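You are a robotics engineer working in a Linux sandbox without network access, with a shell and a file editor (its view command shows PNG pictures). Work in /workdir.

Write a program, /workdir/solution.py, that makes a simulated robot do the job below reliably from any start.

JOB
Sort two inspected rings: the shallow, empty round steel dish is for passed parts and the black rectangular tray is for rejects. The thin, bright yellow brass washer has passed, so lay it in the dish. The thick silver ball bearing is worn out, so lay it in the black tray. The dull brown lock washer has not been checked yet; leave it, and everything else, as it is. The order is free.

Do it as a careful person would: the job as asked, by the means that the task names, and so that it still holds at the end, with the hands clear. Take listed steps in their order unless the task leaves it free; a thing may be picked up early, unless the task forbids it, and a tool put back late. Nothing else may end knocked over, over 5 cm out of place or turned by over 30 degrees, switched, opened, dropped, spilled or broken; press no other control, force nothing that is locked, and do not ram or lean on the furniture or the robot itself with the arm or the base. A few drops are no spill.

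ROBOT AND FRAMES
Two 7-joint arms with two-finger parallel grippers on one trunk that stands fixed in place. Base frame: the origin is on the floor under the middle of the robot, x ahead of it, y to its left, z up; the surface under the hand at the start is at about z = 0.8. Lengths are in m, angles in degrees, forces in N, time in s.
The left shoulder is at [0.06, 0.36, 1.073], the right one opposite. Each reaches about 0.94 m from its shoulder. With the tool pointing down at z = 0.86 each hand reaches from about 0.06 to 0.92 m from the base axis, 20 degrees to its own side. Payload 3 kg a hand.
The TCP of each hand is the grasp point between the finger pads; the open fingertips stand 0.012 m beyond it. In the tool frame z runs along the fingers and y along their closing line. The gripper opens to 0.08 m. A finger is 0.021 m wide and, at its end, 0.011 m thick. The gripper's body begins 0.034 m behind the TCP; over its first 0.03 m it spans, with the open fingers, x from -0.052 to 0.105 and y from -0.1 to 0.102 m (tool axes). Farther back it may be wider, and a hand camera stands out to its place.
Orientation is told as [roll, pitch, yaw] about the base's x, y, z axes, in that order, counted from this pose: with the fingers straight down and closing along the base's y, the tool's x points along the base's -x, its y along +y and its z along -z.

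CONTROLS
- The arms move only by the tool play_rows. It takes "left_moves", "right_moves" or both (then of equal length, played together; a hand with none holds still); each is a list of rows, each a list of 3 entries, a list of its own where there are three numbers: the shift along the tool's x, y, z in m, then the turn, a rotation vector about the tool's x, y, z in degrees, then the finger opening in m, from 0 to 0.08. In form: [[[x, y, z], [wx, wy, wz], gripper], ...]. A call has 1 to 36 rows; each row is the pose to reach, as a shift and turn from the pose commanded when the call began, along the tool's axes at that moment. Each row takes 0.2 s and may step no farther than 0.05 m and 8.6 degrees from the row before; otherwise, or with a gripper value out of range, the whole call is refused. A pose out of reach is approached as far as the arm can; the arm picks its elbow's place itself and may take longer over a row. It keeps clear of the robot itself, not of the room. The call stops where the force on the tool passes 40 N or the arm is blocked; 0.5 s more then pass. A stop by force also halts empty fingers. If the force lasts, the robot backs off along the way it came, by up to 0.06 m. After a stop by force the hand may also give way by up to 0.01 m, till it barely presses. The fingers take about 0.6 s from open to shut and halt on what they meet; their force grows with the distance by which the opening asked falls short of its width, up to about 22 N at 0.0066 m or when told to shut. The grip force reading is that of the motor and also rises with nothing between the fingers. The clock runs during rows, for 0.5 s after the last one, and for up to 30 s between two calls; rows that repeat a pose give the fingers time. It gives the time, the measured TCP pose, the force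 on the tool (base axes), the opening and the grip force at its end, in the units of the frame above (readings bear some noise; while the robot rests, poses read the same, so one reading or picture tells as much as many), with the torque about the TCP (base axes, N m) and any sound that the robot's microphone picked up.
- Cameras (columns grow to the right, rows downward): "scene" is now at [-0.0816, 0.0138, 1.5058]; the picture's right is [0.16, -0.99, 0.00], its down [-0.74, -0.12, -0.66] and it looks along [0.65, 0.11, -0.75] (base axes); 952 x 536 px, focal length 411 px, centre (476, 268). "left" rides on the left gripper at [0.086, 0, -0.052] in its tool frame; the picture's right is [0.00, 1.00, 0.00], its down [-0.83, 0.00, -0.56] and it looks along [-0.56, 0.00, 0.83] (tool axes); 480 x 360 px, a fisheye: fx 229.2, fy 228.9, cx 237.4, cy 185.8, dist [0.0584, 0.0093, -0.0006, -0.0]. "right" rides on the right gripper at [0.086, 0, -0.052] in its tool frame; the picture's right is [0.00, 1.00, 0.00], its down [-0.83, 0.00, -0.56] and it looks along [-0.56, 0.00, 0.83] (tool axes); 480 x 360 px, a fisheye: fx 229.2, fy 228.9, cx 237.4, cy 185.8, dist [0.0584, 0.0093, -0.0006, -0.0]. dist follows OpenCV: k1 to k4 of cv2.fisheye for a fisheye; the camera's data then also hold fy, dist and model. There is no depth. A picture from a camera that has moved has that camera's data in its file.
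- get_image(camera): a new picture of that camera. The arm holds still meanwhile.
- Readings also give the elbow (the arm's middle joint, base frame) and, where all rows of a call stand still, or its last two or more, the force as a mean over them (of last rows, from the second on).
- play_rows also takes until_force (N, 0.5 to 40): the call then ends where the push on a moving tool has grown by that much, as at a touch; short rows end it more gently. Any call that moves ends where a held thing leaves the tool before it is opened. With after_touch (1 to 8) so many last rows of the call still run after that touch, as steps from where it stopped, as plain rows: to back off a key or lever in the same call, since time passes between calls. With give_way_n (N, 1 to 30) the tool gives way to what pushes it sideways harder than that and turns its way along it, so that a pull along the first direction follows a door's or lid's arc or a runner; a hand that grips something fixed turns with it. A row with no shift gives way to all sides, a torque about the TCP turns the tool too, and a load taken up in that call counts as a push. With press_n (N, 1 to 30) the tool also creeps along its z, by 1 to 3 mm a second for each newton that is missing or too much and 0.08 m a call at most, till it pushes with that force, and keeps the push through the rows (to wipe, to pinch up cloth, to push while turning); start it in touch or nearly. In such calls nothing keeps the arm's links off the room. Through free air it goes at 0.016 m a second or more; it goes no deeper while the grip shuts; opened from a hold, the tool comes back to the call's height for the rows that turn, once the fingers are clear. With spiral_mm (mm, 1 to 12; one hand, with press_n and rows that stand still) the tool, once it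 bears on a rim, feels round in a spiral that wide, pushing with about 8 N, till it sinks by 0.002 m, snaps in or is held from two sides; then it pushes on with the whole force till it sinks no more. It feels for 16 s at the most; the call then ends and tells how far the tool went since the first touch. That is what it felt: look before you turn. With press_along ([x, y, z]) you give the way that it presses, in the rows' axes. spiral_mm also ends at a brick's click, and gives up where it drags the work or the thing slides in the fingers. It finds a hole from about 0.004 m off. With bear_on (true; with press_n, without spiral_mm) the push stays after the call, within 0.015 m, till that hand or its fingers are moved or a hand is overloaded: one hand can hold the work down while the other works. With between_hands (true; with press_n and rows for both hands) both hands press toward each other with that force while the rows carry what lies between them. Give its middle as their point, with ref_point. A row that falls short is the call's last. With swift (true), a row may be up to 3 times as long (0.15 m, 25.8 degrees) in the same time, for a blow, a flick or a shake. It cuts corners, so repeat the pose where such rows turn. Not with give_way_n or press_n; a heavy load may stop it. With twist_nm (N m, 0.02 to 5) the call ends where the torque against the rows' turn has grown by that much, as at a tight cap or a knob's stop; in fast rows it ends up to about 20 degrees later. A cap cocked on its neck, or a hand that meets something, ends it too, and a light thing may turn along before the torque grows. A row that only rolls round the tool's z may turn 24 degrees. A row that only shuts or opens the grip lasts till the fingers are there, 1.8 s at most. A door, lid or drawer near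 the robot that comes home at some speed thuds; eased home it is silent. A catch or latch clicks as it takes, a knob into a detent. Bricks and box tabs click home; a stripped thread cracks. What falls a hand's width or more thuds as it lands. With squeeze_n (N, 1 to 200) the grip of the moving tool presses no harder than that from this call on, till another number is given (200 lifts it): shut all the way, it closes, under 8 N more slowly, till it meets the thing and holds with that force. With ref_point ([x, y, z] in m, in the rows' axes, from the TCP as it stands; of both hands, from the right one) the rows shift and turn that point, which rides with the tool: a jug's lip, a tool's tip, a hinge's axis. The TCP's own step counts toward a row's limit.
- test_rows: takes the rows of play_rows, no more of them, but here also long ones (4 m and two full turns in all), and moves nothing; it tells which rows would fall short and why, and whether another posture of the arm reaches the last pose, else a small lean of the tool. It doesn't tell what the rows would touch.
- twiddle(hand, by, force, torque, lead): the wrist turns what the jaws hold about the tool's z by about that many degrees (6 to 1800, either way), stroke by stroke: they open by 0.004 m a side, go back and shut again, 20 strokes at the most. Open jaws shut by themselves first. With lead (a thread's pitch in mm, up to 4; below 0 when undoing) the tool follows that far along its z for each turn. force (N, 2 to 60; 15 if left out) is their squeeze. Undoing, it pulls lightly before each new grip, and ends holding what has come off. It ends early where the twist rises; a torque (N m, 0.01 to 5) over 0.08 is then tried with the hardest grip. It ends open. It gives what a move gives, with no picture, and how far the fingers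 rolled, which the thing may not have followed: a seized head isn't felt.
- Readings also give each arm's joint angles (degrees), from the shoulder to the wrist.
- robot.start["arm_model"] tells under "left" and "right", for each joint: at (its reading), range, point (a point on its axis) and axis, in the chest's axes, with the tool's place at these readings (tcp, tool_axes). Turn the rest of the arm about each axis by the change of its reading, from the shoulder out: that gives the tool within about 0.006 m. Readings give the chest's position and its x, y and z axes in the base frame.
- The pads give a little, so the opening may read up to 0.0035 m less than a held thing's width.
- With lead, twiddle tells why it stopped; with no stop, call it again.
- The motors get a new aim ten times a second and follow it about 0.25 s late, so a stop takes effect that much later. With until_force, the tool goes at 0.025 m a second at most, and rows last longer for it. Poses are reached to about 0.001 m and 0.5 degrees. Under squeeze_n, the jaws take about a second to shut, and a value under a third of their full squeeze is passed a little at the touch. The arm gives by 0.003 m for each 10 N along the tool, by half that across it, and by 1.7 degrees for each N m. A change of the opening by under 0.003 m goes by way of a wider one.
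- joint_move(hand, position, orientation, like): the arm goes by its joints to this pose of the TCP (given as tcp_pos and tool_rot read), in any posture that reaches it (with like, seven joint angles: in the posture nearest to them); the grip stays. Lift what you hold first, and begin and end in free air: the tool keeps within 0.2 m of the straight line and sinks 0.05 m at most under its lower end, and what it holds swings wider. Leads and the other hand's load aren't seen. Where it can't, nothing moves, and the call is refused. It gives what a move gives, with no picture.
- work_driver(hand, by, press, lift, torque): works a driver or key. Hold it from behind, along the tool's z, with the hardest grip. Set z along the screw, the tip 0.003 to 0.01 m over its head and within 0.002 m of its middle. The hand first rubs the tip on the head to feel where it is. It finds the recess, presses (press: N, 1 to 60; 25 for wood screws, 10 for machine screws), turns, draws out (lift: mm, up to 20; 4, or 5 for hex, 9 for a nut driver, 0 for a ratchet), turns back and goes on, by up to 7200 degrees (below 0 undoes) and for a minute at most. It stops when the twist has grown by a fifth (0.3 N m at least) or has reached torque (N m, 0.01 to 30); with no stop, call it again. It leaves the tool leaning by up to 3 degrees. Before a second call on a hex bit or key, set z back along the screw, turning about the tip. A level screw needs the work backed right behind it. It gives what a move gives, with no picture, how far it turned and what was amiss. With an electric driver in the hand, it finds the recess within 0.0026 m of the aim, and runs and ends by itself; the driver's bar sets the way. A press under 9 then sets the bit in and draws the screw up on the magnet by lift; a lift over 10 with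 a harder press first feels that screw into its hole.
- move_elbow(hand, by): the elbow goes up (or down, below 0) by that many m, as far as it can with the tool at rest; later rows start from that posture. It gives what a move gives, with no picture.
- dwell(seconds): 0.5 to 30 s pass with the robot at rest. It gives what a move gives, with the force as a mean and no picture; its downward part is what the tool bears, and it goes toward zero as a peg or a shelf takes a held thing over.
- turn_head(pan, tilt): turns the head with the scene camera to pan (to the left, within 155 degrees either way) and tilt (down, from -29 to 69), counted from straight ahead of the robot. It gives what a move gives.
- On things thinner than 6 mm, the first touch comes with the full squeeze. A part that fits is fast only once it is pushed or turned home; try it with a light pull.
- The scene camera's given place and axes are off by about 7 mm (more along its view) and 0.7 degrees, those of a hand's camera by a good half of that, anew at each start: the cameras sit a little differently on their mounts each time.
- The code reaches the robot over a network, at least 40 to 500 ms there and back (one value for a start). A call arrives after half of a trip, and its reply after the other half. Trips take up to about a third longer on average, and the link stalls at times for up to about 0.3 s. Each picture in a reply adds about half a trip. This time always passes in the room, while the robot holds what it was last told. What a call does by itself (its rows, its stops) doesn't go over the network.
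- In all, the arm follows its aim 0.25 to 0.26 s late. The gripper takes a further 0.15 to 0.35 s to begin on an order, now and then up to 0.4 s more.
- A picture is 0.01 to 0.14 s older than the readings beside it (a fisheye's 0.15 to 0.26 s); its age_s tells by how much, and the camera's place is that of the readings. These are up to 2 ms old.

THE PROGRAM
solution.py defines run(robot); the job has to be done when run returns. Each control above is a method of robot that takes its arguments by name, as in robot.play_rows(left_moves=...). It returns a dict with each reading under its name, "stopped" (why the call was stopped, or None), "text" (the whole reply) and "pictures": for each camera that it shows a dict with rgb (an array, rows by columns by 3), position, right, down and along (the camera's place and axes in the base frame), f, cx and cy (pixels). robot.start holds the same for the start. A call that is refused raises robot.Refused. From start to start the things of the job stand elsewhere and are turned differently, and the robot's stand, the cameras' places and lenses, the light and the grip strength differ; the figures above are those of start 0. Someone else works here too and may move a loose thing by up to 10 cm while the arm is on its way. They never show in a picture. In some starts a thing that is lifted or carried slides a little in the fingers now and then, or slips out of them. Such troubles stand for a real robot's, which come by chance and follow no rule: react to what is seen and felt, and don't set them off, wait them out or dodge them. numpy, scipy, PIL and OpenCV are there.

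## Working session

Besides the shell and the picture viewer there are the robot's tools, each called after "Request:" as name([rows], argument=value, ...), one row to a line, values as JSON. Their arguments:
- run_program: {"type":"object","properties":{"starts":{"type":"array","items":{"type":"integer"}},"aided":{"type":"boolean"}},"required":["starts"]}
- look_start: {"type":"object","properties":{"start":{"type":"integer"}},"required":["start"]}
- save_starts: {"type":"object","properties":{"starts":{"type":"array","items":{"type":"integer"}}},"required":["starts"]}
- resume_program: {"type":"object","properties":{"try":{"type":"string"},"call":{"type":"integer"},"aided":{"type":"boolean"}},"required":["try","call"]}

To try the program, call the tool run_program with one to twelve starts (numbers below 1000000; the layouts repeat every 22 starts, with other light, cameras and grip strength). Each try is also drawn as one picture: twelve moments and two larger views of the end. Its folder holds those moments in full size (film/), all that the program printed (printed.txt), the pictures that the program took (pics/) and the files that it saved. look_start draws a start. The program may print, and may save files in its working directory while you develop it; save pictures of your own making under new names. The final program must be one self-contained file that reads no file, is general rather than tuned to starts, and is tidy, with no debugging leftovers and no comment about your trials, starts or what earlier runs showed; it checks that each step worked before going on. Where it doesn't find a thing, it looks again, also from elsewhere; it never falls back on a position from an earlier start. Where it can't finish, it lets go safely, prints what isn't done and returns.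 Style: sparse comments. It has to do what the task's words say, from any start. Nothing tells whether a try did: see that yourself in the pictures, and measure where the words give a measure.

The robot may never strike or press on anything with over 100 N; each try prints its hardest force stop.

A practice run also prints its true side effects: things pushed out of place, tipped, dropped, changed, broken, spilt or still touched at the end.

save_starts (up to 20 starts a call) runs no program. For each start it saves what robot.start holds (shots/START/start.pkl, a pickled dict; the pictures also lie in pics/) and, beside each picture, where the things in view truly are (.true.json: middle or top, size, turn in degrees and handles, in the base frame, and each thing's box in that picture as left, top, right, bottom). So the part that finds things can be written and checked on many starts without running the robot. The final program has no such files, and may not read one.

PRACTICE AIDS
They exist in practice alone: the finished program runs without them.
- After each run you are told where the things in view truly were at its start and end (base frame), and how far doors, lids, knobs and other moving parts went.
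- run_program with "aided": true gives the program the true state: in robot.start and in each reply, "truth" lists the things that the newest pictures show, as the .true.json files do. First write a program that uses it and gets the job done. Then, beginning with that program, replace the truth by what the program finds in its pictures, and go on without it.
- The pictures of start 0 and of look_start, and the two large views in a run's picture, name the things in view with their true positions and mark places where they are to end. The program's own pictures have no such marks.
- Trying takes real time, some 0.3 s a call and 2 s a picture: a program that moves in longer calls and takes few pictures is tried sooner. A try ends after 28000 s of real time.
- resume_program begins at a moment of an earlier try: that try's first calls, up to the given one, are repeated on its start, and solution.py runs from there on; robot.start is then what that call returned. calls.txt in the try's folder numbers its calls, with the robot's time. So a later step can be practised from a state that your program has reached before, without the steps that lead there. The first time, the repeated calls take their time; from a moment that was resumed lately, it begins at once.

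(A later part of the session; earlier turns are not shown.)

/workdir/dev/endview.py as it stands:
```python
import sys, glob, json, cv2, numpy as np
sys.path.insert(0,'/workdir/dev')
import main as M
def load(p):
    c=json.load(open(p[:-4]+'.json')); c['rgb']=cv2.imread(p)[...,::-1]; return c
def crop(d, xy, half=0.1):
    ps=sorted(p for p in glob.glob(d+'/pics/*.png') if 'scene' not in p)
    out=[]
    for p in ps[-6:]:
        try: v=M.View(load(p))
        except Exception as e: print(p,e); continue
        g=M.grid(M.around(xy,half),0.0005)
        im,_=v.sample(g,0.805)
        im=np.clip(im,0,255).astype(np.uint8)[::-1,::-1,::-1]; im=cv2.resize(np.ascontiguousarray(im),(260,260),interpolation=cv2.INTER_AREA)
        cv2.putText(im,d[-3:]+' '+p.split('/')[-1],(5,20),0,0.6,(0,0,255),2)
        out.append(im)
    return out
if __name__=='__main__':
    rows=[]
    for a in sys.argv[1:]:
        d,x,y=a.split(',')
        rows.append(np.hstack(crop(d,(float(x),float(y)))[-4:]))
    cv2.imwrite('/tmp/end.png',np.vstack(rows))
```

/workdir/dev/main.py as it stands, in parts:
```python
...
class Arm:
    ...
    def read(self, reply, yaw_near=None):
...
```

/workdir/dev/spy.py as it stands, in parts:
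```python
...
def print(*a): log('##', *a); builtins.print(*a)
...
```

View /tmp/end.png

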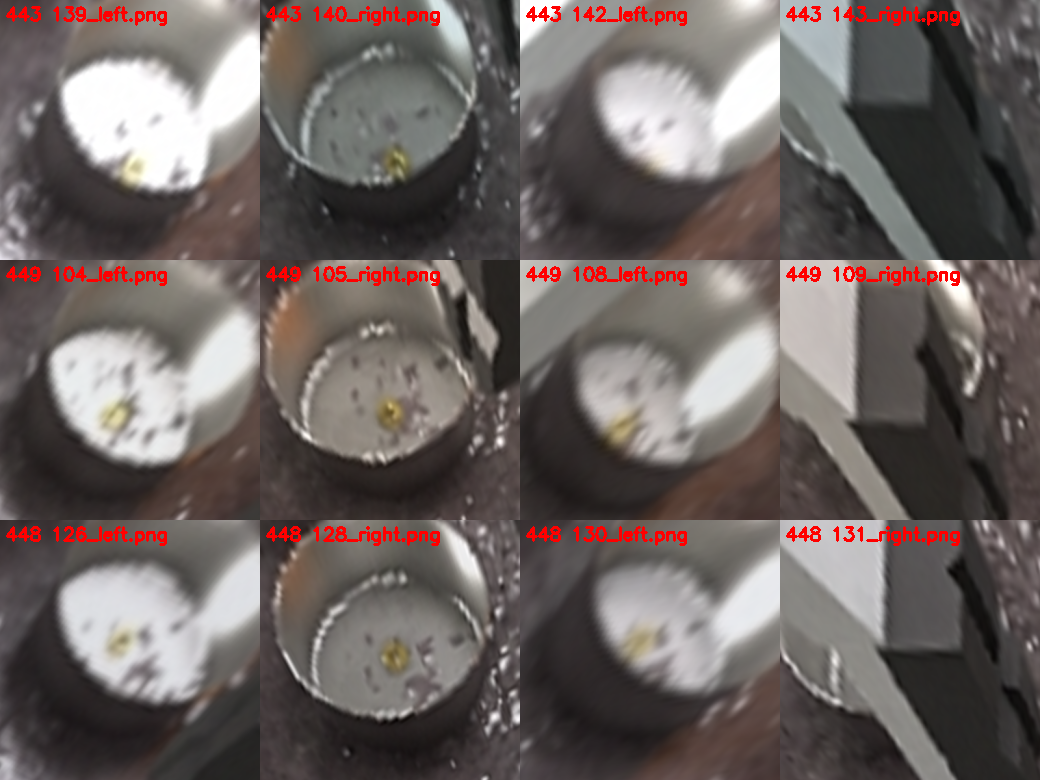

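Request:
run_program(starts=[451,452,453,454,455,456,457,458,459,460,461])

```text
start 451: the program ran to its end; ended at 346 s after 132 calls; force stops 0; side effects: none; picture: runs/031_start451/film.png
truly, at the start (base frame, m): brass washer middle [0.545, -0.341, 0.801], turned 94.0 degrees; soak dish top [0.851, -0.205, 0.804], turned 150.0 degrees; worn ball bearing middle [0.452, -0.076, 0.804], turned 140.0 degrees; drain tray top [0.653, 0.198, 0.804], turned -174.0 degrees; rusty nut middle [0.616, 0.064, 0.81], turned -172.0 degrees; front sprocket middle [0.614, 0.149, 0.807], turned -172.0 degrees; long flange bolt middle [0.588, 0.223, 0.808], turned -94.0 degrees; drain tray middle [0.653, 0.198, 0.825], turned -174.0 degrees; long flange bolt middle [0.668, 0.146, 0.808], turned -44.0 degrees; worn ball bearing inner race middle [0.452, -0.076, 0.804], turned to 0.0 degrees (shut 0.0, open 360.0); cardboard scrap middle [0.718, -0.435, 0.802]; long flange bolt middle [0.591, 0.304, 0.808], turned -79.0 degrees; long flange bolt middle [0.717, 0.253, 0.808], turned -150.0 degrees; lock washer middle [0.75, -0.05, 0.801], turned -90.0 degrees; right carton flap middle [0.92, -0.586, 1.017], turned to -0.0 degrees (shut 0.0, open 190.0)
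truly, at the end (base frame, m): brass washer middle [0.851, -0.206, 0.805], turned -64.0 degrees; soak dish top [0.851, -0.205, 0.804], turned 150.0 degrees; worn ball bearing middle [0.693, 0.179, 0.808], turned 159.0 degrees; drain tray top [0.653, 0.198, 0.804], turned -174.0 degrees; shop rag middle [0.508, 0.508, 0.801]; bronze bush middle [0.54, 0.75, 0.837], slid to 0.0 (shut 0.0, open 0.012); sprocket hub middle [0.54, 0.75, 0.82], turned -90.0 degrees
truly, parts that move: worn ball bearing inner race turns from 0 (shut) to 360 (open) degrees: 0 at the start, 0 to 0 on the way, 0 at the end; right carton flap turns from 0 (shut) to 190 (open) degrees: -0 at the start, -0 to -0 on the way, -0 at the end; bronze bush slides from 0 (shut) to 12 (open) mm: 0 at the start, 0 to 0 on the way, 0 at the end; left carton flap turns from 0 (shut) to 190 (open) degrees: -0 at the start, -0 to -0 on the way, -0 at the end
Trying again: the brass washer slipped out of the fingers.
Trying again: the brass washer slipped out of the fingers.
Trying again: the brass washer slipped out of the fingers.
Done: the brass washer lies in the steel dish and the ball bearing in the black tray.

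start 452: the program ran to its end; ended at 198 s after 75 calls; force stops 0; side effects: none; picture: runs/031_start452/film.png
truly, at the start (base frame, m): brass washer middle [0.648, 0.002, 0.801], turned -16.0 degrees; soak dish top [0.682, -0.179, 0.804], turned 114.0 degrees; worn ball bearing middle [0.463, 0.03, 0.804], turned -155.0 degrees; drain tray top [0.74, 0.267, 0.804], turned -90.0 degrees; long flange bolt middle [0.628, 0.216, 0.808], turned 6.0 degrees; clean steel dish middle [0.682, -0.179, 0.818], turned 114.0 degrees; long flange bolt middle [0.709, 0.206, 0.808], turned -9.0 degrees; long flange bolt middle [0.691, 0.336, 0.808], turned -66.0 degrees; drain tray middle [0.74, 0.267, 0.825], turned -90.0 degrees; cardboard scrap middle [0.718, -0.335, 0.802]; front sprocket middle [0.785, 0.224, 0.807], turned -88.0 degrees; worn ball bearing inner race middle [0.463, 0.03, 0.804], turned to 0.0 degrees (shut 0.0, open 360.0); long flange bolt middle [0.793, 0.278, 0.808], turned 41.0 degrees; lock washer middle [0.75, 0.05, 0.801], turned -90.0 degrees; left carton flap middle [0.958, -0.337, 1.017], turned to -0.0 degrees (shut 0.0, open 190.0); rusty nut middle [0.869, 0.218, 0.81], turned -88.0 degrees
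truly, at the end (base frame, m): brass washer middle [0.678, -0.168, 0.805], turned 101.0 degrees; soak dish top [0.682, -0.179, 0.804], turned 114.0 degrees; worn ball bearing middle [0.663, 0.267, 0.808], turned -91.0 degrees; drain tray top [0.74, 0.267, 0.804], turned -90.0 degrees; shop rag middle [0.508, 0.608, 0.801]; bronze bush middle [0.54, 0.85, 0.837], slid to 0.0 (shut 0.0, open 0.012); sprocket hub middle [0.54, 0.85, 0.82], turned -90.0 degrees
truly, parts that move: worn ball bearing inner race turns from 0 (shut) to 360 (open) degrees: 0 at the start, 0 to 0 on the way, -0 at the end; left carton flap turns from 0 (shut) to 190 (open) degrees: -0 at the start, -0 to -0 on the way, -0 at the end; bronze bush slides from 0 (shut) to 12 (open) mm: 0 at the start, 0 to 0 on the way, 0 at the end; right carton flap turns from 0 (shut) to 190 (open) degrees: -0 at the start, -0 to -0 on the way, -0 at the end
Trying again: the brass washer is no longer seen under the hand.
Trying again: the brass washer slipped out of the fingers.
Done: the brass washer lies in the steel dish and the ball bearing in the black tray.

start 453: the program ran to its end; ended at 197 s after 81 calls; force stops 0; side effects: none; picture: runs/031_start453/film.png
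truly, at the start (base frame, m): brass washer middle [0.606, -0.114, 0.801], turned 101.0 degrees; soak dish top [0.787, -0.169, 0.804], turned 140.0 degrees; worn ball bearing middle [0.546, -0.071, 0.804], turned 150.0 degrees; drain tray top [0.696, 0.199, 0.804], turned -88.0 degrees; long flange bolt middle [0.646, 0.266, 0.808], turned -64.0 degrees; drain tray middle [0.696, 0.199, 0.825], turned -88.0 degrees; long flange bolt middle [0.586, 0.144, 0.808], turned 7.0 degrees; long flange bolt middle [0.667, 0.136, 0.808], turned -8.0 degrees; long flange bolt middle [0.749, 0.211, 0.808], turned 42.0 degrees; cardboard scrap middle [0.718, -0.385, 0.802]; front sprocket middle [0.743, 0.157, 0.807], turned -86.0 degrees; rusty nut middle [0.827, 0.153, 0.81], turned -86.0 degrees; clean steel dish middle [0.787, -0.169, 0.818], turned 140.0 degrees; left carton flap middle [0.958, -0.387, 1.017], turned to -0.0 degrees (shut 0.0, open 190.0); worn ball bearing inner race middle [0.546, -0.071, 0.804], turned to 0.0 degrees (shut 0.0, open 360.0); lock washer middle [0.75, 0.0, 0.801], turned -90.0 degrees
truly, at the end (base frame, m): brass washer middle [0.787, -0.169, 0.805], turned 103.0 degrees; soak dish top [0.787, -0.17, 0.804], turned 140.0 degrees; worn ball bearing middle [0.641, 0.192, 0.808], turned 176.0 degrees; drain tray top [0.696, 0.199, 0.804], turned -88.0 degrees; shop rag middle [0.508, 0.558, 0.801]; bronze bush middle [0.54, 0.8, 0.837], slid to 0.0 (shut 0.0, open 0.012); sprocket hub middle [0.54, 0.8, 0.82], turned -90.0 degrees
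truly, parts that move: left carton flap turns from 0 (shut) to 190 (open) degrees: -0 at the start, -0 to -0 on the way, -0 at the end; worn ball bearing inner race turns from 0 (shut) to 360 (open) degrees: 0 at the start, 0 to 0 on the way, 0 at the end; bronze bush slides from 0 (shut) to 12 (open) mm: 0 at the start, 0 to 0 on the way, 0 at the end
Trying again: the brass washer is no longer seen under the hand.
Done: the brass washer lies in the steel dish and the ball bearing in the black tray.

start 454: the program ran to its end; ended at 197 s after 78 calls; force stops 0; side effects: none; picture: runs/031_start454/film.png
truly, at the start (base frame, m): brass washer middle [0.55, -0.248, 0.801], turned 42.0 degrees; soak dish top [0.7, -0.161, 0.804], turned -176.0 degrees; worn ball bearing middle [0.404, 0.007, 0.804], turned 92.0 degrees; drain tray top [0.74, 0.167, 0.804], turned -90.0 degrees; long flange bolt middle [0.691, 0.236, 0.808], turned -66.0 degrees; cardboard scrap middle [0.718, -0.435, 0.802]; drain tray middle [0.74, 0.167, 0.825], turned -90.0 degrees; long flange bolt middle [0.628, 0.116, 0.808], turned 6.0 degrees; long flange bolt middle [0.709, 0.106, 0.808], turned -9.0 degrees; long flange bolt middle [0.793, 0.178, 0.808], turned 41.0 degrees; front sprocket middle [0.785, 0.124, 0.807], turned -88.0 degrees; clean steel dish middle [0.7, -0.161, 0.818], turned -176.0 degrees; foil seal middle [0.822, 0.359, 0.801]; rusty nut middle [0.869, 0.118, 0.81], turned -88.0 degrees; left carton flap middle [0.958, -0.437, 1.017], turned to -0.0 degrees (shut 0.0, open 190.0); right carton flap middle [0.919, -0.587, 1.017], turned to -0.0 degrees (shut 0.0, open 190.0)
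truly, at the end (base frame, m): soak dish top [0.7, -0.161, 0.804], turned -176.0 degrees; worn ball bearing middle [0.632, 0.172, 0.808], turned 32.0 degrees; drain tray top [0.74, 0.167, 0.804], turned -90.0 degrees; shop rag middle [0.508, 0.508, 0.801]; bronze bush middle [0.54, 0.75, 0.837], slid to 0.0 (shut 0.0, open 0.012); sprocket hub middle [0.54, 0.75, 0.82], turned -90.0 degrees
truly, parts that move: left carton flap turns from 0 (shut) to 190 (open) degrees: -0 at the start, -0 to -0 on the way, -0 at the end; right carton flap turns from 0 (shut) to 190 (open) degrees: -0 at the start, -0 to -0 on the way, -0 at the end; worn ball bearing inner race turns from 0 (shut) to 360 (open) degrees: 0 at the start, 0 to 0 on the way, 0 at the end; bronze bush slides from 0 (shut) to 12 (open) mm: 0 at the start, 0 to 0 on the way, 0 at the end
Trying again: the brass washer slipped out of the fingers.
Trying again: the ball bearing is no longer seen under the hand.
Done: the brass washer lies in the steel dish and the ball bearing in the black tray.

start 455: the program ran to its end; ended at 222 s after 83 calls; force stops 0; side effects: none; picture: runs/031_start455/film.png
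truly, at the start (base frame, m): brass washer middle [0.673, -0.062, 0.801], turned 56.0 degrees; soak dish top [0.852, -0.143, 0.804], turned 153.0 degrees; worn ball bearing middle [0.557, -0.071, 0.804], turned 108.0 degrees; drain tray top [0.74, 0.217, 0.804], turned -90.0 degrees; long flange bolt middle [0.628, 0.166, 0.808], turned 6.0 degrees; long flange bolt middle [0.691, 0.286, 0.808], turned -66.0 degrees; drain tray middle [0.74, 0.217, 0.825], turned -90.0 degrees; long flange bolt middle [0.709, 0.156, 0.808], turned -9.0 degrees; long flange bolt middle [0.793, 0.228, 0.808], turned 41.0 degrees; front sprocket middle [0.785, 0.174, 0.807], turned -88.0 degrees; worn ball bearing inner race middle [0.557, -0.071, 0.804], turned to 0.0 degrees (shut 0.0, open 360.0); rusty nut middle [0.869, 0.168, 0.81], turned -88.0 degrees; foil seal middle [0.822, 0.409, 0.801]; cardboard scrap middle [0.718, -0.385, 0.802]; lock washer middle [0.75, 0.0, 0.801], turned -90.0 degrees; hose clip piece middle [0.878, 0.422, 0.801], turned -100.0 degrees
truly, at the end (base frame, m): soak dish top [0.852, -0.143, 0.804], turned 153.0 degrees; worn ball bearing middle [0.7, 0.212, 0.808], turned 69.0 degrees; drain tray top [0.74, 0.217, 0.804], turned -90.0 degrees; shop rag middle [0.508, 0.558, 0.801]; bronze bush middle [0.54, 0.8, 0.837], slid to 0.0 (shut 0.0, open 0.012); sprocket hub middle [0.54, 0.8, 0.82], turned -90.0 degrees
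truly, parts that move: worn ball bearing inner race turns from 0 (shut) to 360 (open) degrees: 0 at the start, 0 to 0 on the way, -0 at the end; left carton flap turns from 0 (shut) to 190 (open) degrees: -0 at the start, -0 to -0 on the way, -0 at the end; bronze bush slides from 0 (shut) to 12 (open) mm: 0 at the start, 0 to 0 on the way, 0 at the end; right carton flap turns from 0 (shut) to 190 (open) degrees: -0 at the start, -0 to -0 on the way, -0 at the end
Trying again: the ball bearing is no longer seen under the hand.
Done: the brass washer lies in the steel dish and the ball bearing in the black tray.

start 456: the program ran to its end; ended at 216 s after 75 calls; force stops 0; side effects: none; picture: runs/031_start456/film.png
truly, at the start (base frame, m): brass washer middle [0.455, -0.056, 0.801], turned 92.0 degrees; soak dish top [0.856, -0.126, 0.804], turned -4.0 degrees; worn ball bearing middle [0.501, -0.06, 0.804], turned 144.0 degrees; drain tray top [0.74, 0.217, 0.804], turned -90.0 degrees; long flange bolt middle [0.628, 0.166, 0.808], turned 6.0 degrees; long flange bolt middle [0.691, 0.286, 0.808], turned -66.0 degrees; long flange bolt middle [0.709, 0.156, 0.808], turned -9.0 degrees; drain tray middle [0.74, 0.217, 0.825], turned -90.0 degrees; front sprocket middle [0.785, 0.174, 0.807], turned -88.0 degrees; long flange bolt middle [0.793, 0.228, 0.808], turned 41.0 degrees; worn ball bearing inner race middle [0.501, -0.06, 0.804], turned to 0.0 degrees (shut 0.0, open 360.0); cardboard scrap middle [0.718, -0.385, 0.802]; shop rag middle [0.508, 0.558, 0.801]; lock washer middle [0.75, 0.0, 0.801], turned -90.0 degrees; foil seal middle [0.822, 0.41, 0.801]; rusty nut middle [0.869, 0.168, 0.81], turned -88.0 degrees
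truly, at the end (base frame, m): soak dish top [0.856, -0.126, 0.804], turned -4.0 degrees; worn ball bearing middle [0.704, 0.218, 0.808], turned 130.0 degrees; drain tray top [0.74, 0.217, 0.804], turned -90.0 degrees; shop rag middle [0.508, 0.558, 0.801]; bronze bush middle [0.54, 0.8, 0.837], slid to 0.0 (shut 0.0, open 0.012); sprocket hub middle [0.54, 0.8, 0.82], turned -90.0 degrees
truly, parts that move: worn ball bearing inner race turns from 0 (shut) to 360 (open) degrees: 0 at the start, 0 to 0 on the way, 0 at the end; left carton flap turns from 0 (shut) to 190 (open) degrees: -0 at the start, -0 to -0 on the way, -0 at the end; bronze bush slides from 0 (shut) to 12 (open) mm: 0 at the start, 0 to 0 on the way, 0 at the end
Done: the brass washer lies in the steel dish and the ball bearing in the black tray.

start 457: the program ran to its end; ended at 246 s after 102 calls; force stops 0; side effects: none; picture: runs/031_start457/film.png
truly, at the start (base frame, m): brass washer middle [0.491, -0.253, 0.801], turned 158.0 degrees; soak dish top [0.757, -0.118, 0.804], turned -37.0 degrees; worn ball bearing middle [0.58, -0.17, 0.804], turned 21.0 degrees; drain tray top [0.619, 0.252, 0.804], turned -77.0 degrees; worn ball bearing inner race middle [0.58, -0.17, 0.804], turned to 0.0 degrees (shut 0.0, open 360.0); cardboard scrap middle [0.668, -0.335, 0.802]; long flange bolt middle [0.522, 0.176, 0.808], turned 19.0 degrees; clean steel dish middle [0.757, -0.118, 0.818], turned -37.0 degrees; long flange bolt middle [0.603, 0.185, 0.808], turned 4.0 degrees; left carton flap middle [0.908, -0.337, 1.017], turned to -0.0 degrees (shut 0.0, open 190.0); right carton flap middle [0.869, -0.487, 1.017], turned to -0.0 degrees (shut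 0.0, open 190.0); drain tray middle [0.619, 0.252, 0.825], turned -77.0 degrees; long flange bolt middle [0.556, 0.308, 0.808], turned -53.0 degrees; parts carton middle [0.889, -0.412, 0.907], turned 166.0 degrees; lock washer middle [0.7, 0.05, 0.801], turned -90.0 degrees; front sprocket middle [0.673, 0.22, 0.807], turned -74.0 degrees
truly, at the end (base frame, m): brass washer middle [0.758, -0.121, 0.805], turned 107.0 degrees; soak dish top [0.757, -0.118, 0.804], turned -37.0 degrees; worn ball bearing middle [0.558, 0.236, 0.808], turned 78.0 degrees; drain tray top [0.619, 0.252, 0.804], turned -77.0 degrees; shop rag middle [0.458, 0.608, 0.801]; bronze bush middle [0.49, 0.85, 0.837], slid to 0.0 (shut 0.0, open 0.012); sprocket hub middle [0.49, 0.85, 0.82], turned -90.0 degrees
truly, parts that move: worn ball bearing inner race turns from 0 (shut) to 360 (open) degrees: 0 at the start, 0 to 1.4 on the way, 1.4 at the end; left carton flap turns from 0 (shut) to 190 (open) degrees: -0 at the start, -0 to -0 on the way, -0 at the end; right carton flap turns from 0 (shut) to 190 (open) degrees: -0 at the start, -0 to -0 on the way, -0 at the end; bronze bush slides from 0 (shut) to 12 (open) mm: 0 at the start, 0 to 0 on the way, 0 at the end
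Trying again: the brass washer slipped out of the fingers.
Trying again: the brass washer slipped out of the fingers.
Trying again: the brass washer slipped out of the fingers.
Done: the brass washer lies in the steel dish and the ball bearing in the black tray.

start 458: the program ran to its end; ended at 186 s after 75 calls; force stops 0; side effects: none; picture: runs/031_start458/film.png
truly, at the start (base frame, m): brass washer middle [0.519, -0.141, 0.801], turned 58.0 degrees; soak dish top [0.813, -0.079, 0.804], turned 176.0 degrees; worn ball bearing middle [0.456, -0.034, 0.804], turned 1.0 degrees; drain tray top [0.592, 0.305, 0.804], turned -100.0 degrees; drain tray middle [0.592, 0.305, 0.825], turned -100.0 degrees; long flange bolt middle [0.646, 0.306, 0.808], turned 31.0 degrees; front sprocket middle [0.63, 0.255, 0.807], turned -97.0 degrees; long flange bolt middle [0.552, 0.249, 0.808], turned -19.0 degrees; long flange bolt middle [0.556, 0.381, 0.808], turned -76.0 degrees; rusty nut middle [0.712, 0.235, 0.81], turned -97.0 degrees; long flange bolt middle [0.474, 0.273, 0.808], turned -4.0 degrees; cardboard scrap middle [0.618, -0.285, 0.802]; worn ball bearing inner race middle [0.456, -0.034, 0.804], turned to 0.0 degrees (shut 0.0, open 360.0); lock washer middle [0.65, 0.1, 0.801], turned -90.0 degrees; left carton flap middle [0.858, -0.287, 1.017], turned to -0.0 degrees (shut 0.0, open 190.0); foil seal middle [0.722, 0.509, 0.801]
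truly, at the end (base frame, m): soak dish top [0.813, -0.079, 0.804], turned 176.0 degrees; worn ball bearing middle [0.58, 0.303, 0.808], turned 100.0 degrees; drain tray top [0.592, 0.305, 0.804], turned -100.0 degrees; shop rag middle [0.408, 0.658, 0.801]; bronze bush middle [0.44, 0.9, 0.837], slid to 0.0 (shut 0.0, open 0.012); sprocket hub middle [0.44, 0.9, 0.82], turned -90.0 degrees; long flange bolt middle [0.556, 0.381, 0.808], turned -76.0 degrees
truly, parts that move: worn ball bearing inner race turns from 0 (shut) to 360 (open) degrees: 0 at the start, 0 to 0 on the way, 0 at the end; left carton flap turns from 0 (shut) to 190 (open) degrees: -0 at the start, -0 to -0 on the way, -0 at the end; right carton flap turns from 0 (shut) to 190 (open) degrees: -0 at the start, -0 to -0 on the way, -0 at the end; bronze bush slides from 0 (shut) to 12 (open) mm: 0 at the start, 0 to 0 on the way, 0 at the end
Done: the brass washer lies in the steel dish and the ball bearing in the black tray.

start 459: the program ran to its end; ended at 220 s after 81 calls; force stops 0; side effects: none; picture: runs/031_start459/film.png
truly, at the start (base frame, m): brass washer middle [0.442, -0.16, 0.801], turned -52.0 degrees; soak dish top [0.613, -0.276, 0.804], turned 136.0 degrees; worn ball bearing middle [0.41, 0.134, 0.804], turned 98.0 degrees; drain tray top [0.69, 0.167, 0.804], turned -90.0 degrees; clean steel dish middle [0.613, -0.276, 0.818], turned 136.0 degrees; long flange bolt middle [0.578, 0.116, 0.808], turned 6.0 degrees; worn ball bearing inner race middle [0.41, 0.134, 0.804], turned to 0.0 degrees (shut 0.0, open 360.0); cardboard scrap middle [0.668, -0.435, 0.802]; left carton flap middle [0.908, -0.437, 1.017], turned to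 -0.0 degrees (shut 0.0, open 190.0); long flange bolt middle [0.641, 0.236, 0.808], turned -66.0 degrees; long flange bolt middle [0.659, 0.106, 0.808], turned -9.0 degrees; drain tray middle [0.69, 0.167, 0.825], turned -90.0 degrees; right carton flap middle [0.87, -0.586, 1.017], turned to -0.0 degrees (shut 0.0, open 190.0); front sprocket middle [0.735, 0.124, 0.807], turned -88.0 degrees; long flange bolt middle [0.743, 0.178, 0.808], turned 41.0 degrees; parts carton middle [0.889, -0.512, 0.907], turned 166.0 degrees
truly, at the end (base frame, m): brass washer middle [0.616, -0.276, 0.805], turned -81.0 degrees; soak dish top [0.613, -0.276, 0.804], turned 136.0 degrees; worn ball bearing middle [0.619, 0.16, 0.808], turned 177.0 degrees; drain tray top [0.69, 0.167, 0.804], turned -90.0 degrees; shop rag middle [0.458, 0.508, 0.801]; bronze bush middle [0.49, 0.75, 0.837], slid to 0.0 (shut 0.0, open 0.012); sprocket hub middle [0.49, 0.75, 0.82], turned -90.0 degrees
truly, parts that move: worn ball bearing inner race turns from 0 (shut) to 360 (open) degrees: 0 at the start, 0 to 0 on the way, 0 at the end; left carton flap turns from 0 (shut) to 190 (open) degrees: -0 at the start, -0 to -0 on the way, -0 at the end; right carton flap turns from 0 (shut) to 190 (open) degrees: -0 at the start, -0 to -0 on the way, -0 at the end; bronze bush slides from 0 (shut) to 12 (open) mm: 0 at the start, 0 to 0 on the way, 0 at the end
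Trying again: the brass washer is no longer seen under the hand.
Done: the brass washer lies in the steel dish and the ball bearing in the black tray.

start 460: the program ran to its end; ended at 216 s after 82 calls; force stops 0; side effects: none; picture: runs/031_start460/film.png
truly, at the start (base frame, m): brass washer middle [0.5, -0.28, 0.801], turned -148.0 degrees; soak dish top [0.81, -0.106, 0.804], turned -163.0 degrees; worn ball bearing middle [0.415, -0.041, 0.804], turned 169.0 degrees; drain tray top [0.582, 0.201, 0.804], turned -88.0 degrees; long flange bolt middle [0.472, 0.146, 0.808], turned 7.0 degrees; drain tray middle [0.582, 0.201, 0.825], turned -88.0 degrees; long flange bolt middle [0.553, 0.138, 0.808], turned -8.0 degrees; long flange bolt middle [0.532, 0.268, 0.808], turned -64.0 degrees; cardboard scrap middle [0.618, -0.385, 0.802]; front sprocket middle [0.629, 0.159, 0.807], turned -86.0 degrees; long flange bolt middle [0.635, 0.213, 0.808], turned 42.0 degrees; left carton flap middle [0.858, -0.387, 1.017], turned to -0.0 degrees (shut 0.0, open 190.0); rusty nut middle [0.713, 0.155, 0.81], turned -86.0 degrees; right carton flap middle [0.819, -0.537, 1.017], turned to -0.0 degrees (shut 0.0, open 190.0); lock washer middle [0.65, 0.0, 0.801], turned -90.0 degrees; worn ball bearing inner race middle [0.415, -0.041, 0.804], turned to 0.0 degrees (shut 0.0, open 360.0)
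truly, at the end (base frame, m): brass washer middle [0.81, -0.108, 0.805], turned -101.0 degrees; soak dish top [0.81, -0.106, 0.804], turned -163.0 degrees; worn ball bearing middle [0.554, 0.185, 0.808], turned 115.0 degrees; drain tray top [0.582, 0.201, 0.804], turned -88.0 degrees; shop rag middle [0.408, 0.558, 0.801]; bronze bush middle [0.44, 0.8, 0.837], slid to 0.0 (shut 0.0, open 0.012); sprocket hub middle [0.44, 0.8, 0.82], turned -90.0 degrees
truly, parts that move: left carton flap turns from 0 (shut) to 190 (open) degrees: -0 at the start, -0 to -0 on the way, -0 at the end; right carton flap turns from 0 (shut) to 190 (open) degrees: -0 at the start, -0 to -0 on the way, -0 at the end; worn ball bearing inner race turns from 0 (shut) to 360 (open) degrees: 0 at the start, 0 to 0 on the way, 0 at the end; bronze bush slides from 0 (shut) to 12 (open) mm: 0 at the start, 0 to 0 on the way, 0 at the end
Trying again: the brass washer is no longer seen under the hand.
Done: the brass washer lies in the steel dish and the ball bearing in the black tray.

start 461: the program ran to its end; ended at 225 s after 73 calls; force stops 0; side effects: none; picture: runs/031_start461/film.png
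truly, at the start (base frame, m): brass washer middle [0.542, -0.117, 0.801], turned -107.0 degrees; soak dish top [0.63, 0.013, 0.804], turned -67.0 degrees; worn ball bearing middle [0.47, 0.083, 0.804], turned 61.0 degrees; drain tray top [0.546, 0.327, 0.804], turned -89.0 degrees; left carton flap middle [0.808, -0.237, 1.017], turned to -0.0 degrees (shut 0.0, open 190.0); right carton flap middle [0.769, -0.387, 1.017], turned to -0.0 degrees (shut 0.0, open 190.0); parts carton middle [0.789, -0.312, 0.907], turned 166.0 degrees; drain tray middle [0.546, 0.327, 0.825], turned -89.0 degrees; long flange bolt middle [0.435, 0.273, 0.808], turned 7.0 degrees; long flange bolt middle [0.496, 0.395, 0.808], turned -65.0 degrees; long flange bolt middle [0.517, 0.264, 0.808], turned -8.0 degrees; cardboard scrap middle [0.568, -0.235, 0.802]; front sprocket middle [0.592, 0.285, 0.807], turned -87.0 degrees; clean steel dish middle [0.63, 0.013, 0.818], turned -67.0 degrees; long flange bolt middle [0.599, 0.338, 0.808], turned 42.0 degrees; rusty nut middle [0.677, 0.28, 0.81], turned -87.0 degrees
truly, at the end (base frame, m): brass washer middle [0.626, 0.015, 0.805], turned -116.0 degrees; soak dish top [0.63, 0.013, 0.804], turned -67.0 degrees; worn ball bearing middle [0.512, 0.321, 0.808], turned 55.0 degrees; drain tray top [0.546, 0.327, 0.804], turned -89.0 degrees; shop rag middle [0.358, 0.708, 0.801]; long flange bolt middle [0.496, 0.395, 0.808], turned -65.0 degrees; bronze bush middle [0.39, 0.95, 0.837], slid to 0.0 (shut 0.0, open 0.012)
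truly, parts that move: left carton flap turns from 0 (shut) to 190 (open) degrees: -0 at the start, -0 to -0 on the way, -0 at the end; right carton flap turns from 0 (shut) to 190 (open) degrees: -0 at the start, -0 to -0 on the way, -0 at the end; worn ball bearing inner race turns from 0 (shut) to 360 (open) degrees: 0 at the start, 0 to 0 on the way, 0 at the end; bronze bush slides from 0 (shut) to 12 (open) mm: 0 at the start, 0 to 0 on the way, 0 at the end
Done: the brass washer lies in the steel dish and the ball bearing in the black tray.
```

```bash
cd /workdir; python dev/endview.py runs/031_start454,0.7,-0.161 runs/031_start455,0.852,-0.143 runs/031_start456,0.856,-0.126 runs/031_start458,0.813,-0.079; md5sum solution.py dev/main.py; for d in runs/030_* runs/031_*; do echo $d $(grep -c slipped $d/printed.txt) $(grep -c "no longer" $d/printed.txt); done | awk '{print; s+=$2; n+=($2>0)} END{print s, n}'
```

```text
1a68d2f92ad652adf888070594334d14  solution.py
1a68d2f92ad652adf888070594334d14  dev/main.py
runs/030_start440 0 1
runs/030_start441 5 0
runs/030_start442 0 0
runs/030_start443 2 1
runs/030_start444 0 0
runs/030_start445 0 1
runs/030_start446 1 0
runs/030_start447 0 1
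runs/030_start448 1 2
runs/030_start449 2 0
runs/030_start450 0 0
runs/031_start451 3 0
runs/031_start452 1 1
runs/031_start453 0 1
runs/031_start454 1 1
runs/031_start455 0 1
runs/031_start456 0 0
runs/031_start457 3 0
runs/031_start458 0 0
runs/031_start459 0 1
runs/031_start460 0 1
runs/031_start461 0 0
19 9
```

View /tmp/end.png

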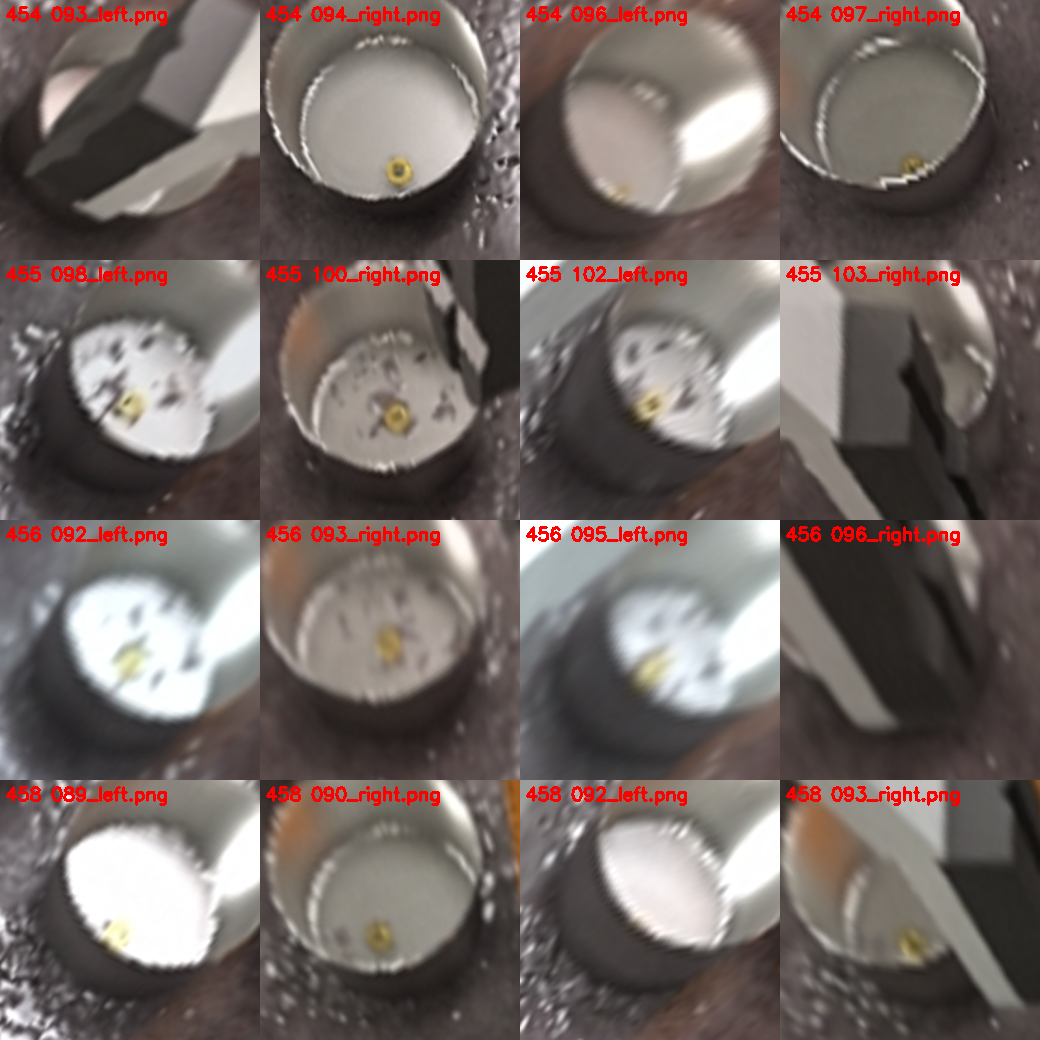

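View /workdir/runs/031_start454/film.png

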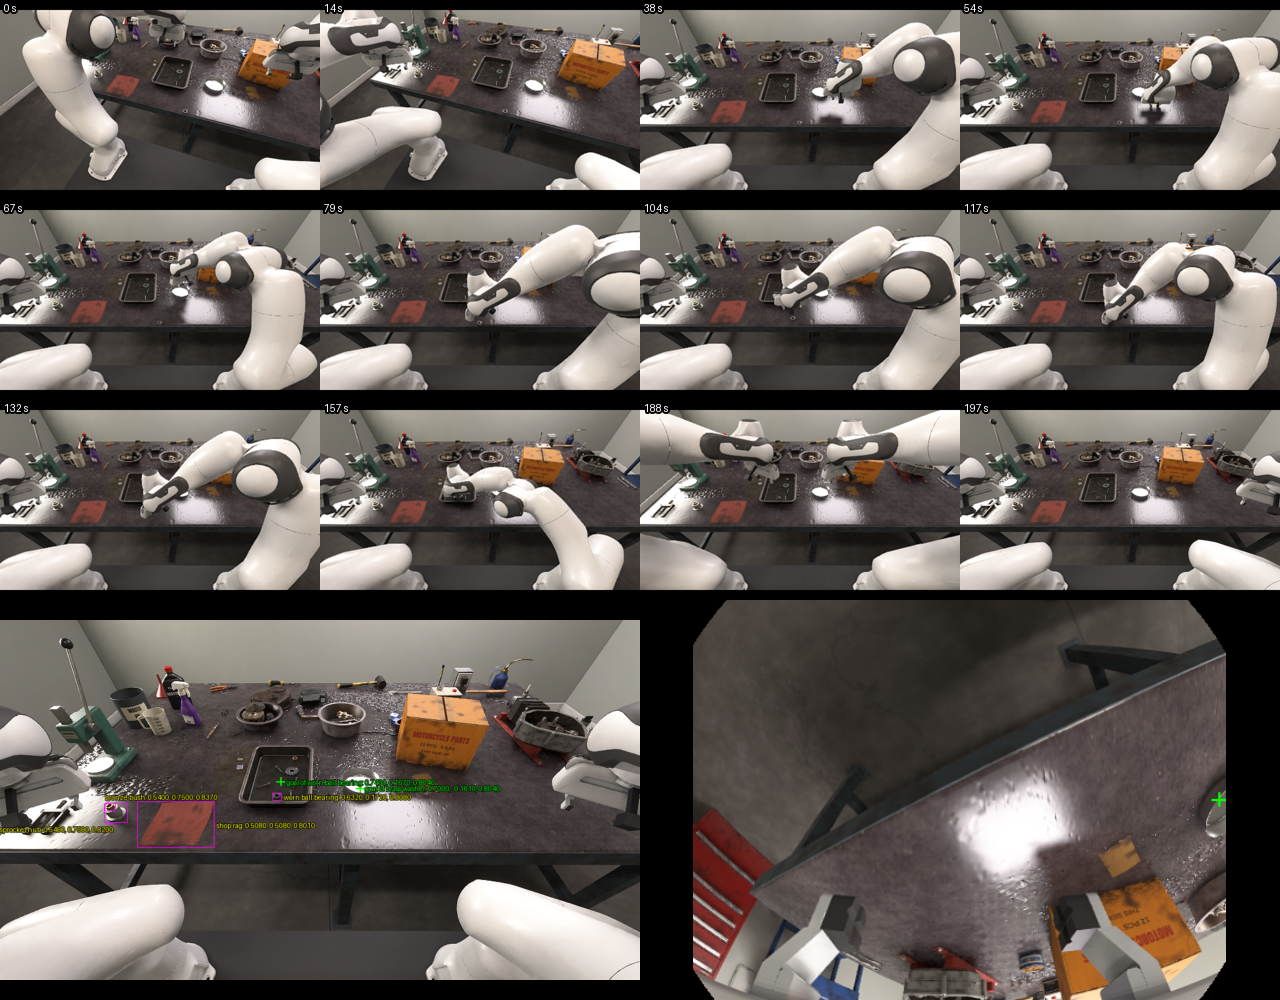

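```bash
cd /workdir; sed -n 18,40p runs/031_start454/calls.txt | cut -c1-200; for d in runs/030_* runs/031_*; do echo $d grips=$(grep -cE "squeeze_n.{1,4}200" $d/calls.txt) slips=$(grep -c slipped $d/printed.txt); done
```

```text
18 42.8 s play_rows
19 44.8 s play_rows
20 46.7 s play_rows
21 54.0 s play_rows
22 56.9 s play_rows
23 58.5 s play_rows
24 61.0 s play_rows
25 64.5 s play_rows
26 64.7 s get_image
27 66.7 s play_rows
28 68.5 s play_rows
29 70.9 s play_rows
30 72.8 s play_rows
31 73.0 s get_image
32 78.9 s play_rows
33 79.1 s get_image
34 83.2 s play_rows
35 83.4 s get_image
36 88.3 s play_rows
37 91.7 s play_rows
38 91.8 s get_image
39 95.2 s play_rows
40 97.9 s play_rows
runs/030_start440 grips=0 slips=0
runs/030_start441 grips=0 slips=5
runs/030_start442 grips=0 slips=0
runs/030_start443 grips=0 slips=2
runs/030_start444 grips=0 slips=0
runs/030_start445 grips=0 slips=0
runs/030_start446 grips=0 slips=1
runs/030_start447 grips=0 slips=0
runs/030_start448 grips=0 slips=1
runs/030_start449 grips=0 slips=2
runs/030_start450 grips=0 slips=0
runs/031_start451 grips=0 slips=3
runs/031_start452 grips=0 slips=1
runs/031_start453 grips=0 slips=0
runs/031_start454 grips=0 slips=1
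runs/031_start455 grips=0 slips=0
runs/031_start456 grips=0 slips=0
runs/031_start457 grips=0 slips=3
runs/031_start458 grips=0 slips=0
runs/031_start459 grips=0 slips=0
runs/031_start460 grips=0 slips=0
runs/031_start461 grips=0 slips=0
```

```bash
cd /workdir; python - <<'E'
import re,glob
for d in sorted(glob.glob('runs/03[01]_*')):
    pr=open(d+'/printed.txt').read()
    if 'slipped' not in pr: continue
    L=[l.split() for l in open(d+'/calls.txt') if re.match(r'\d',l)]
    t=[float(l[1]) for l in L]; n=[l[3] for l in L]
    s=' '.join(('|' if n[i]=='get_image' else '%.0f'%(t[i]-t[i-1])) for i in range(10,len(L)-10))
    print(d[-3:], re.findall(r'(washer|bearing) slipped',pr)); print('   ',s)
E
```

```text
441 ['washer', 'bearing', 'bearing', 'bearing', 'bearing']
    16 | 4 | 4 3 | 2 2 2 8 3 2 2 4 | 2 5 2 3 2 | 9 4 6 | 6 | 4 3 | 2 2 2 7 3 1 2 4 3 | 6 | 4 3 | 2 2 2 8 3 2 2 4 2 | 6 | 4 3 | 2 2 2 8 3 1 2 4 4 2 | 6 | 5 3 | 2 2 2 7 3 1 2 4 2 2 | 6 2 5 |
443 ['washer', 'bearing']
    17 | 4 | 6 | 3 3 | 2 2 2 7 3 1 3 3 3 | 4 | 6 | 5 3 | 2 2 2 7 3 1 2 3 | 2 5 8 2 2 3 2 | 8 4 6 2 | 5 | 4 3 | 4 2 | 4 | 4 3 | 2 2 2 8 3 1 3 3 2 | 5 | 4 3 | 2 2 2 8 3 1 2 6 | 4 5 7 2 2 3 3 | 6 2 5 |
446 ['bearing']
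    12 | 4 | 5 3 | 2 2 2 8 3 1 2 5 | 2 5 7 2 2 3 3 | 10 4 6 | 6 | 4 3 | 2 2 2 7 3 1 2 5 | 5 3 2 4 | 6 2 5 |
448 ['washer']
    17 | 5 | 4 3 | 4 3 | 5 | 3 3 | 4 4 | 5 | 7 3 | 2 2 2 8 4 2 3 3 4 | 5 | 5 3 | 2 2 2 8 3 2 3 4 | 3 5 8 2 2 2 3 2 | 7 | 5 | 3 3 | 2 2 2 7 3 2 3 5 | 4 5 7 2 2 3 3 | 8 2 2 5 |
449 ['washer', 'washer']
    16 | 4 | 4 3 | 2 2 2 8 3 1 2 2 2 | 4 | 4 3 | 2 2 2 7 4 1 2 6 | 2 | 2 3 2 2 | 8 4 6 2 | 5 | 4 3 | 2 2 2 7 3 2 2 5 | 4 5 4 2 2 2 3 | 6 2 5 |
451 ['washer', 'washer', 'washer']
    14 | 4 | 3 3 | 2 2 2 8 3 1 2 4 2 3 3 | 3 3 | 5 3 | 2 2 2 8 3 1 2 2 3 3 3 | 4 3 | 4 3 3 | 2 2 2 8 3 1 2 2 2 3 | 4 | 5 3 | 2 2 2 8 3 2 2 3 3 | 2 5 7 2 2 3 2 | 7 | 5 | 5 3 | 2 2 2 7 3 1 2 5 | 4 5 7 2 2 3 2 | 7 2 2 5 | | 3 | | 3
452 ['washer']
    16 | 4 | 4 3 | 3 2 | 4 | 6 3 | 2 2 2 8 3 2 2 5 2 2 | 8 5 | 7 | 5 3 | 2 2 2 7 3 2 2 5 | 5 5 7 2 2 3 4 | 6 2 5 |
454 ['washer']
    14 | 4 | 3 3 | 2 2 2 7 3 2 2 4 | 2 2 2 2 | 6 | 4 | 5 3 | 3 3 | 6 | 6 3 | 2 2 2 7 3 1 3 5 | 7 5 8 2 2 3 3 | 8 2 2 5 |
457 ['washer', 'washer', 'washer']
    14 | 4 | 5 3 | 2 2 2 7 3 1 2 3 2 2 2 | 4 | 4 3 | 2 2 2 7 5 1 3 2 2 | 4 | 6 3 | 2 2 2 8 3 1 2 3 | 2 2 2 2 | 6 | 4 | 4 3 | 2 2 2 8 3 1 2 6 | 3 5 5 2 2 3 2 | 8 2 2 5 |
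```

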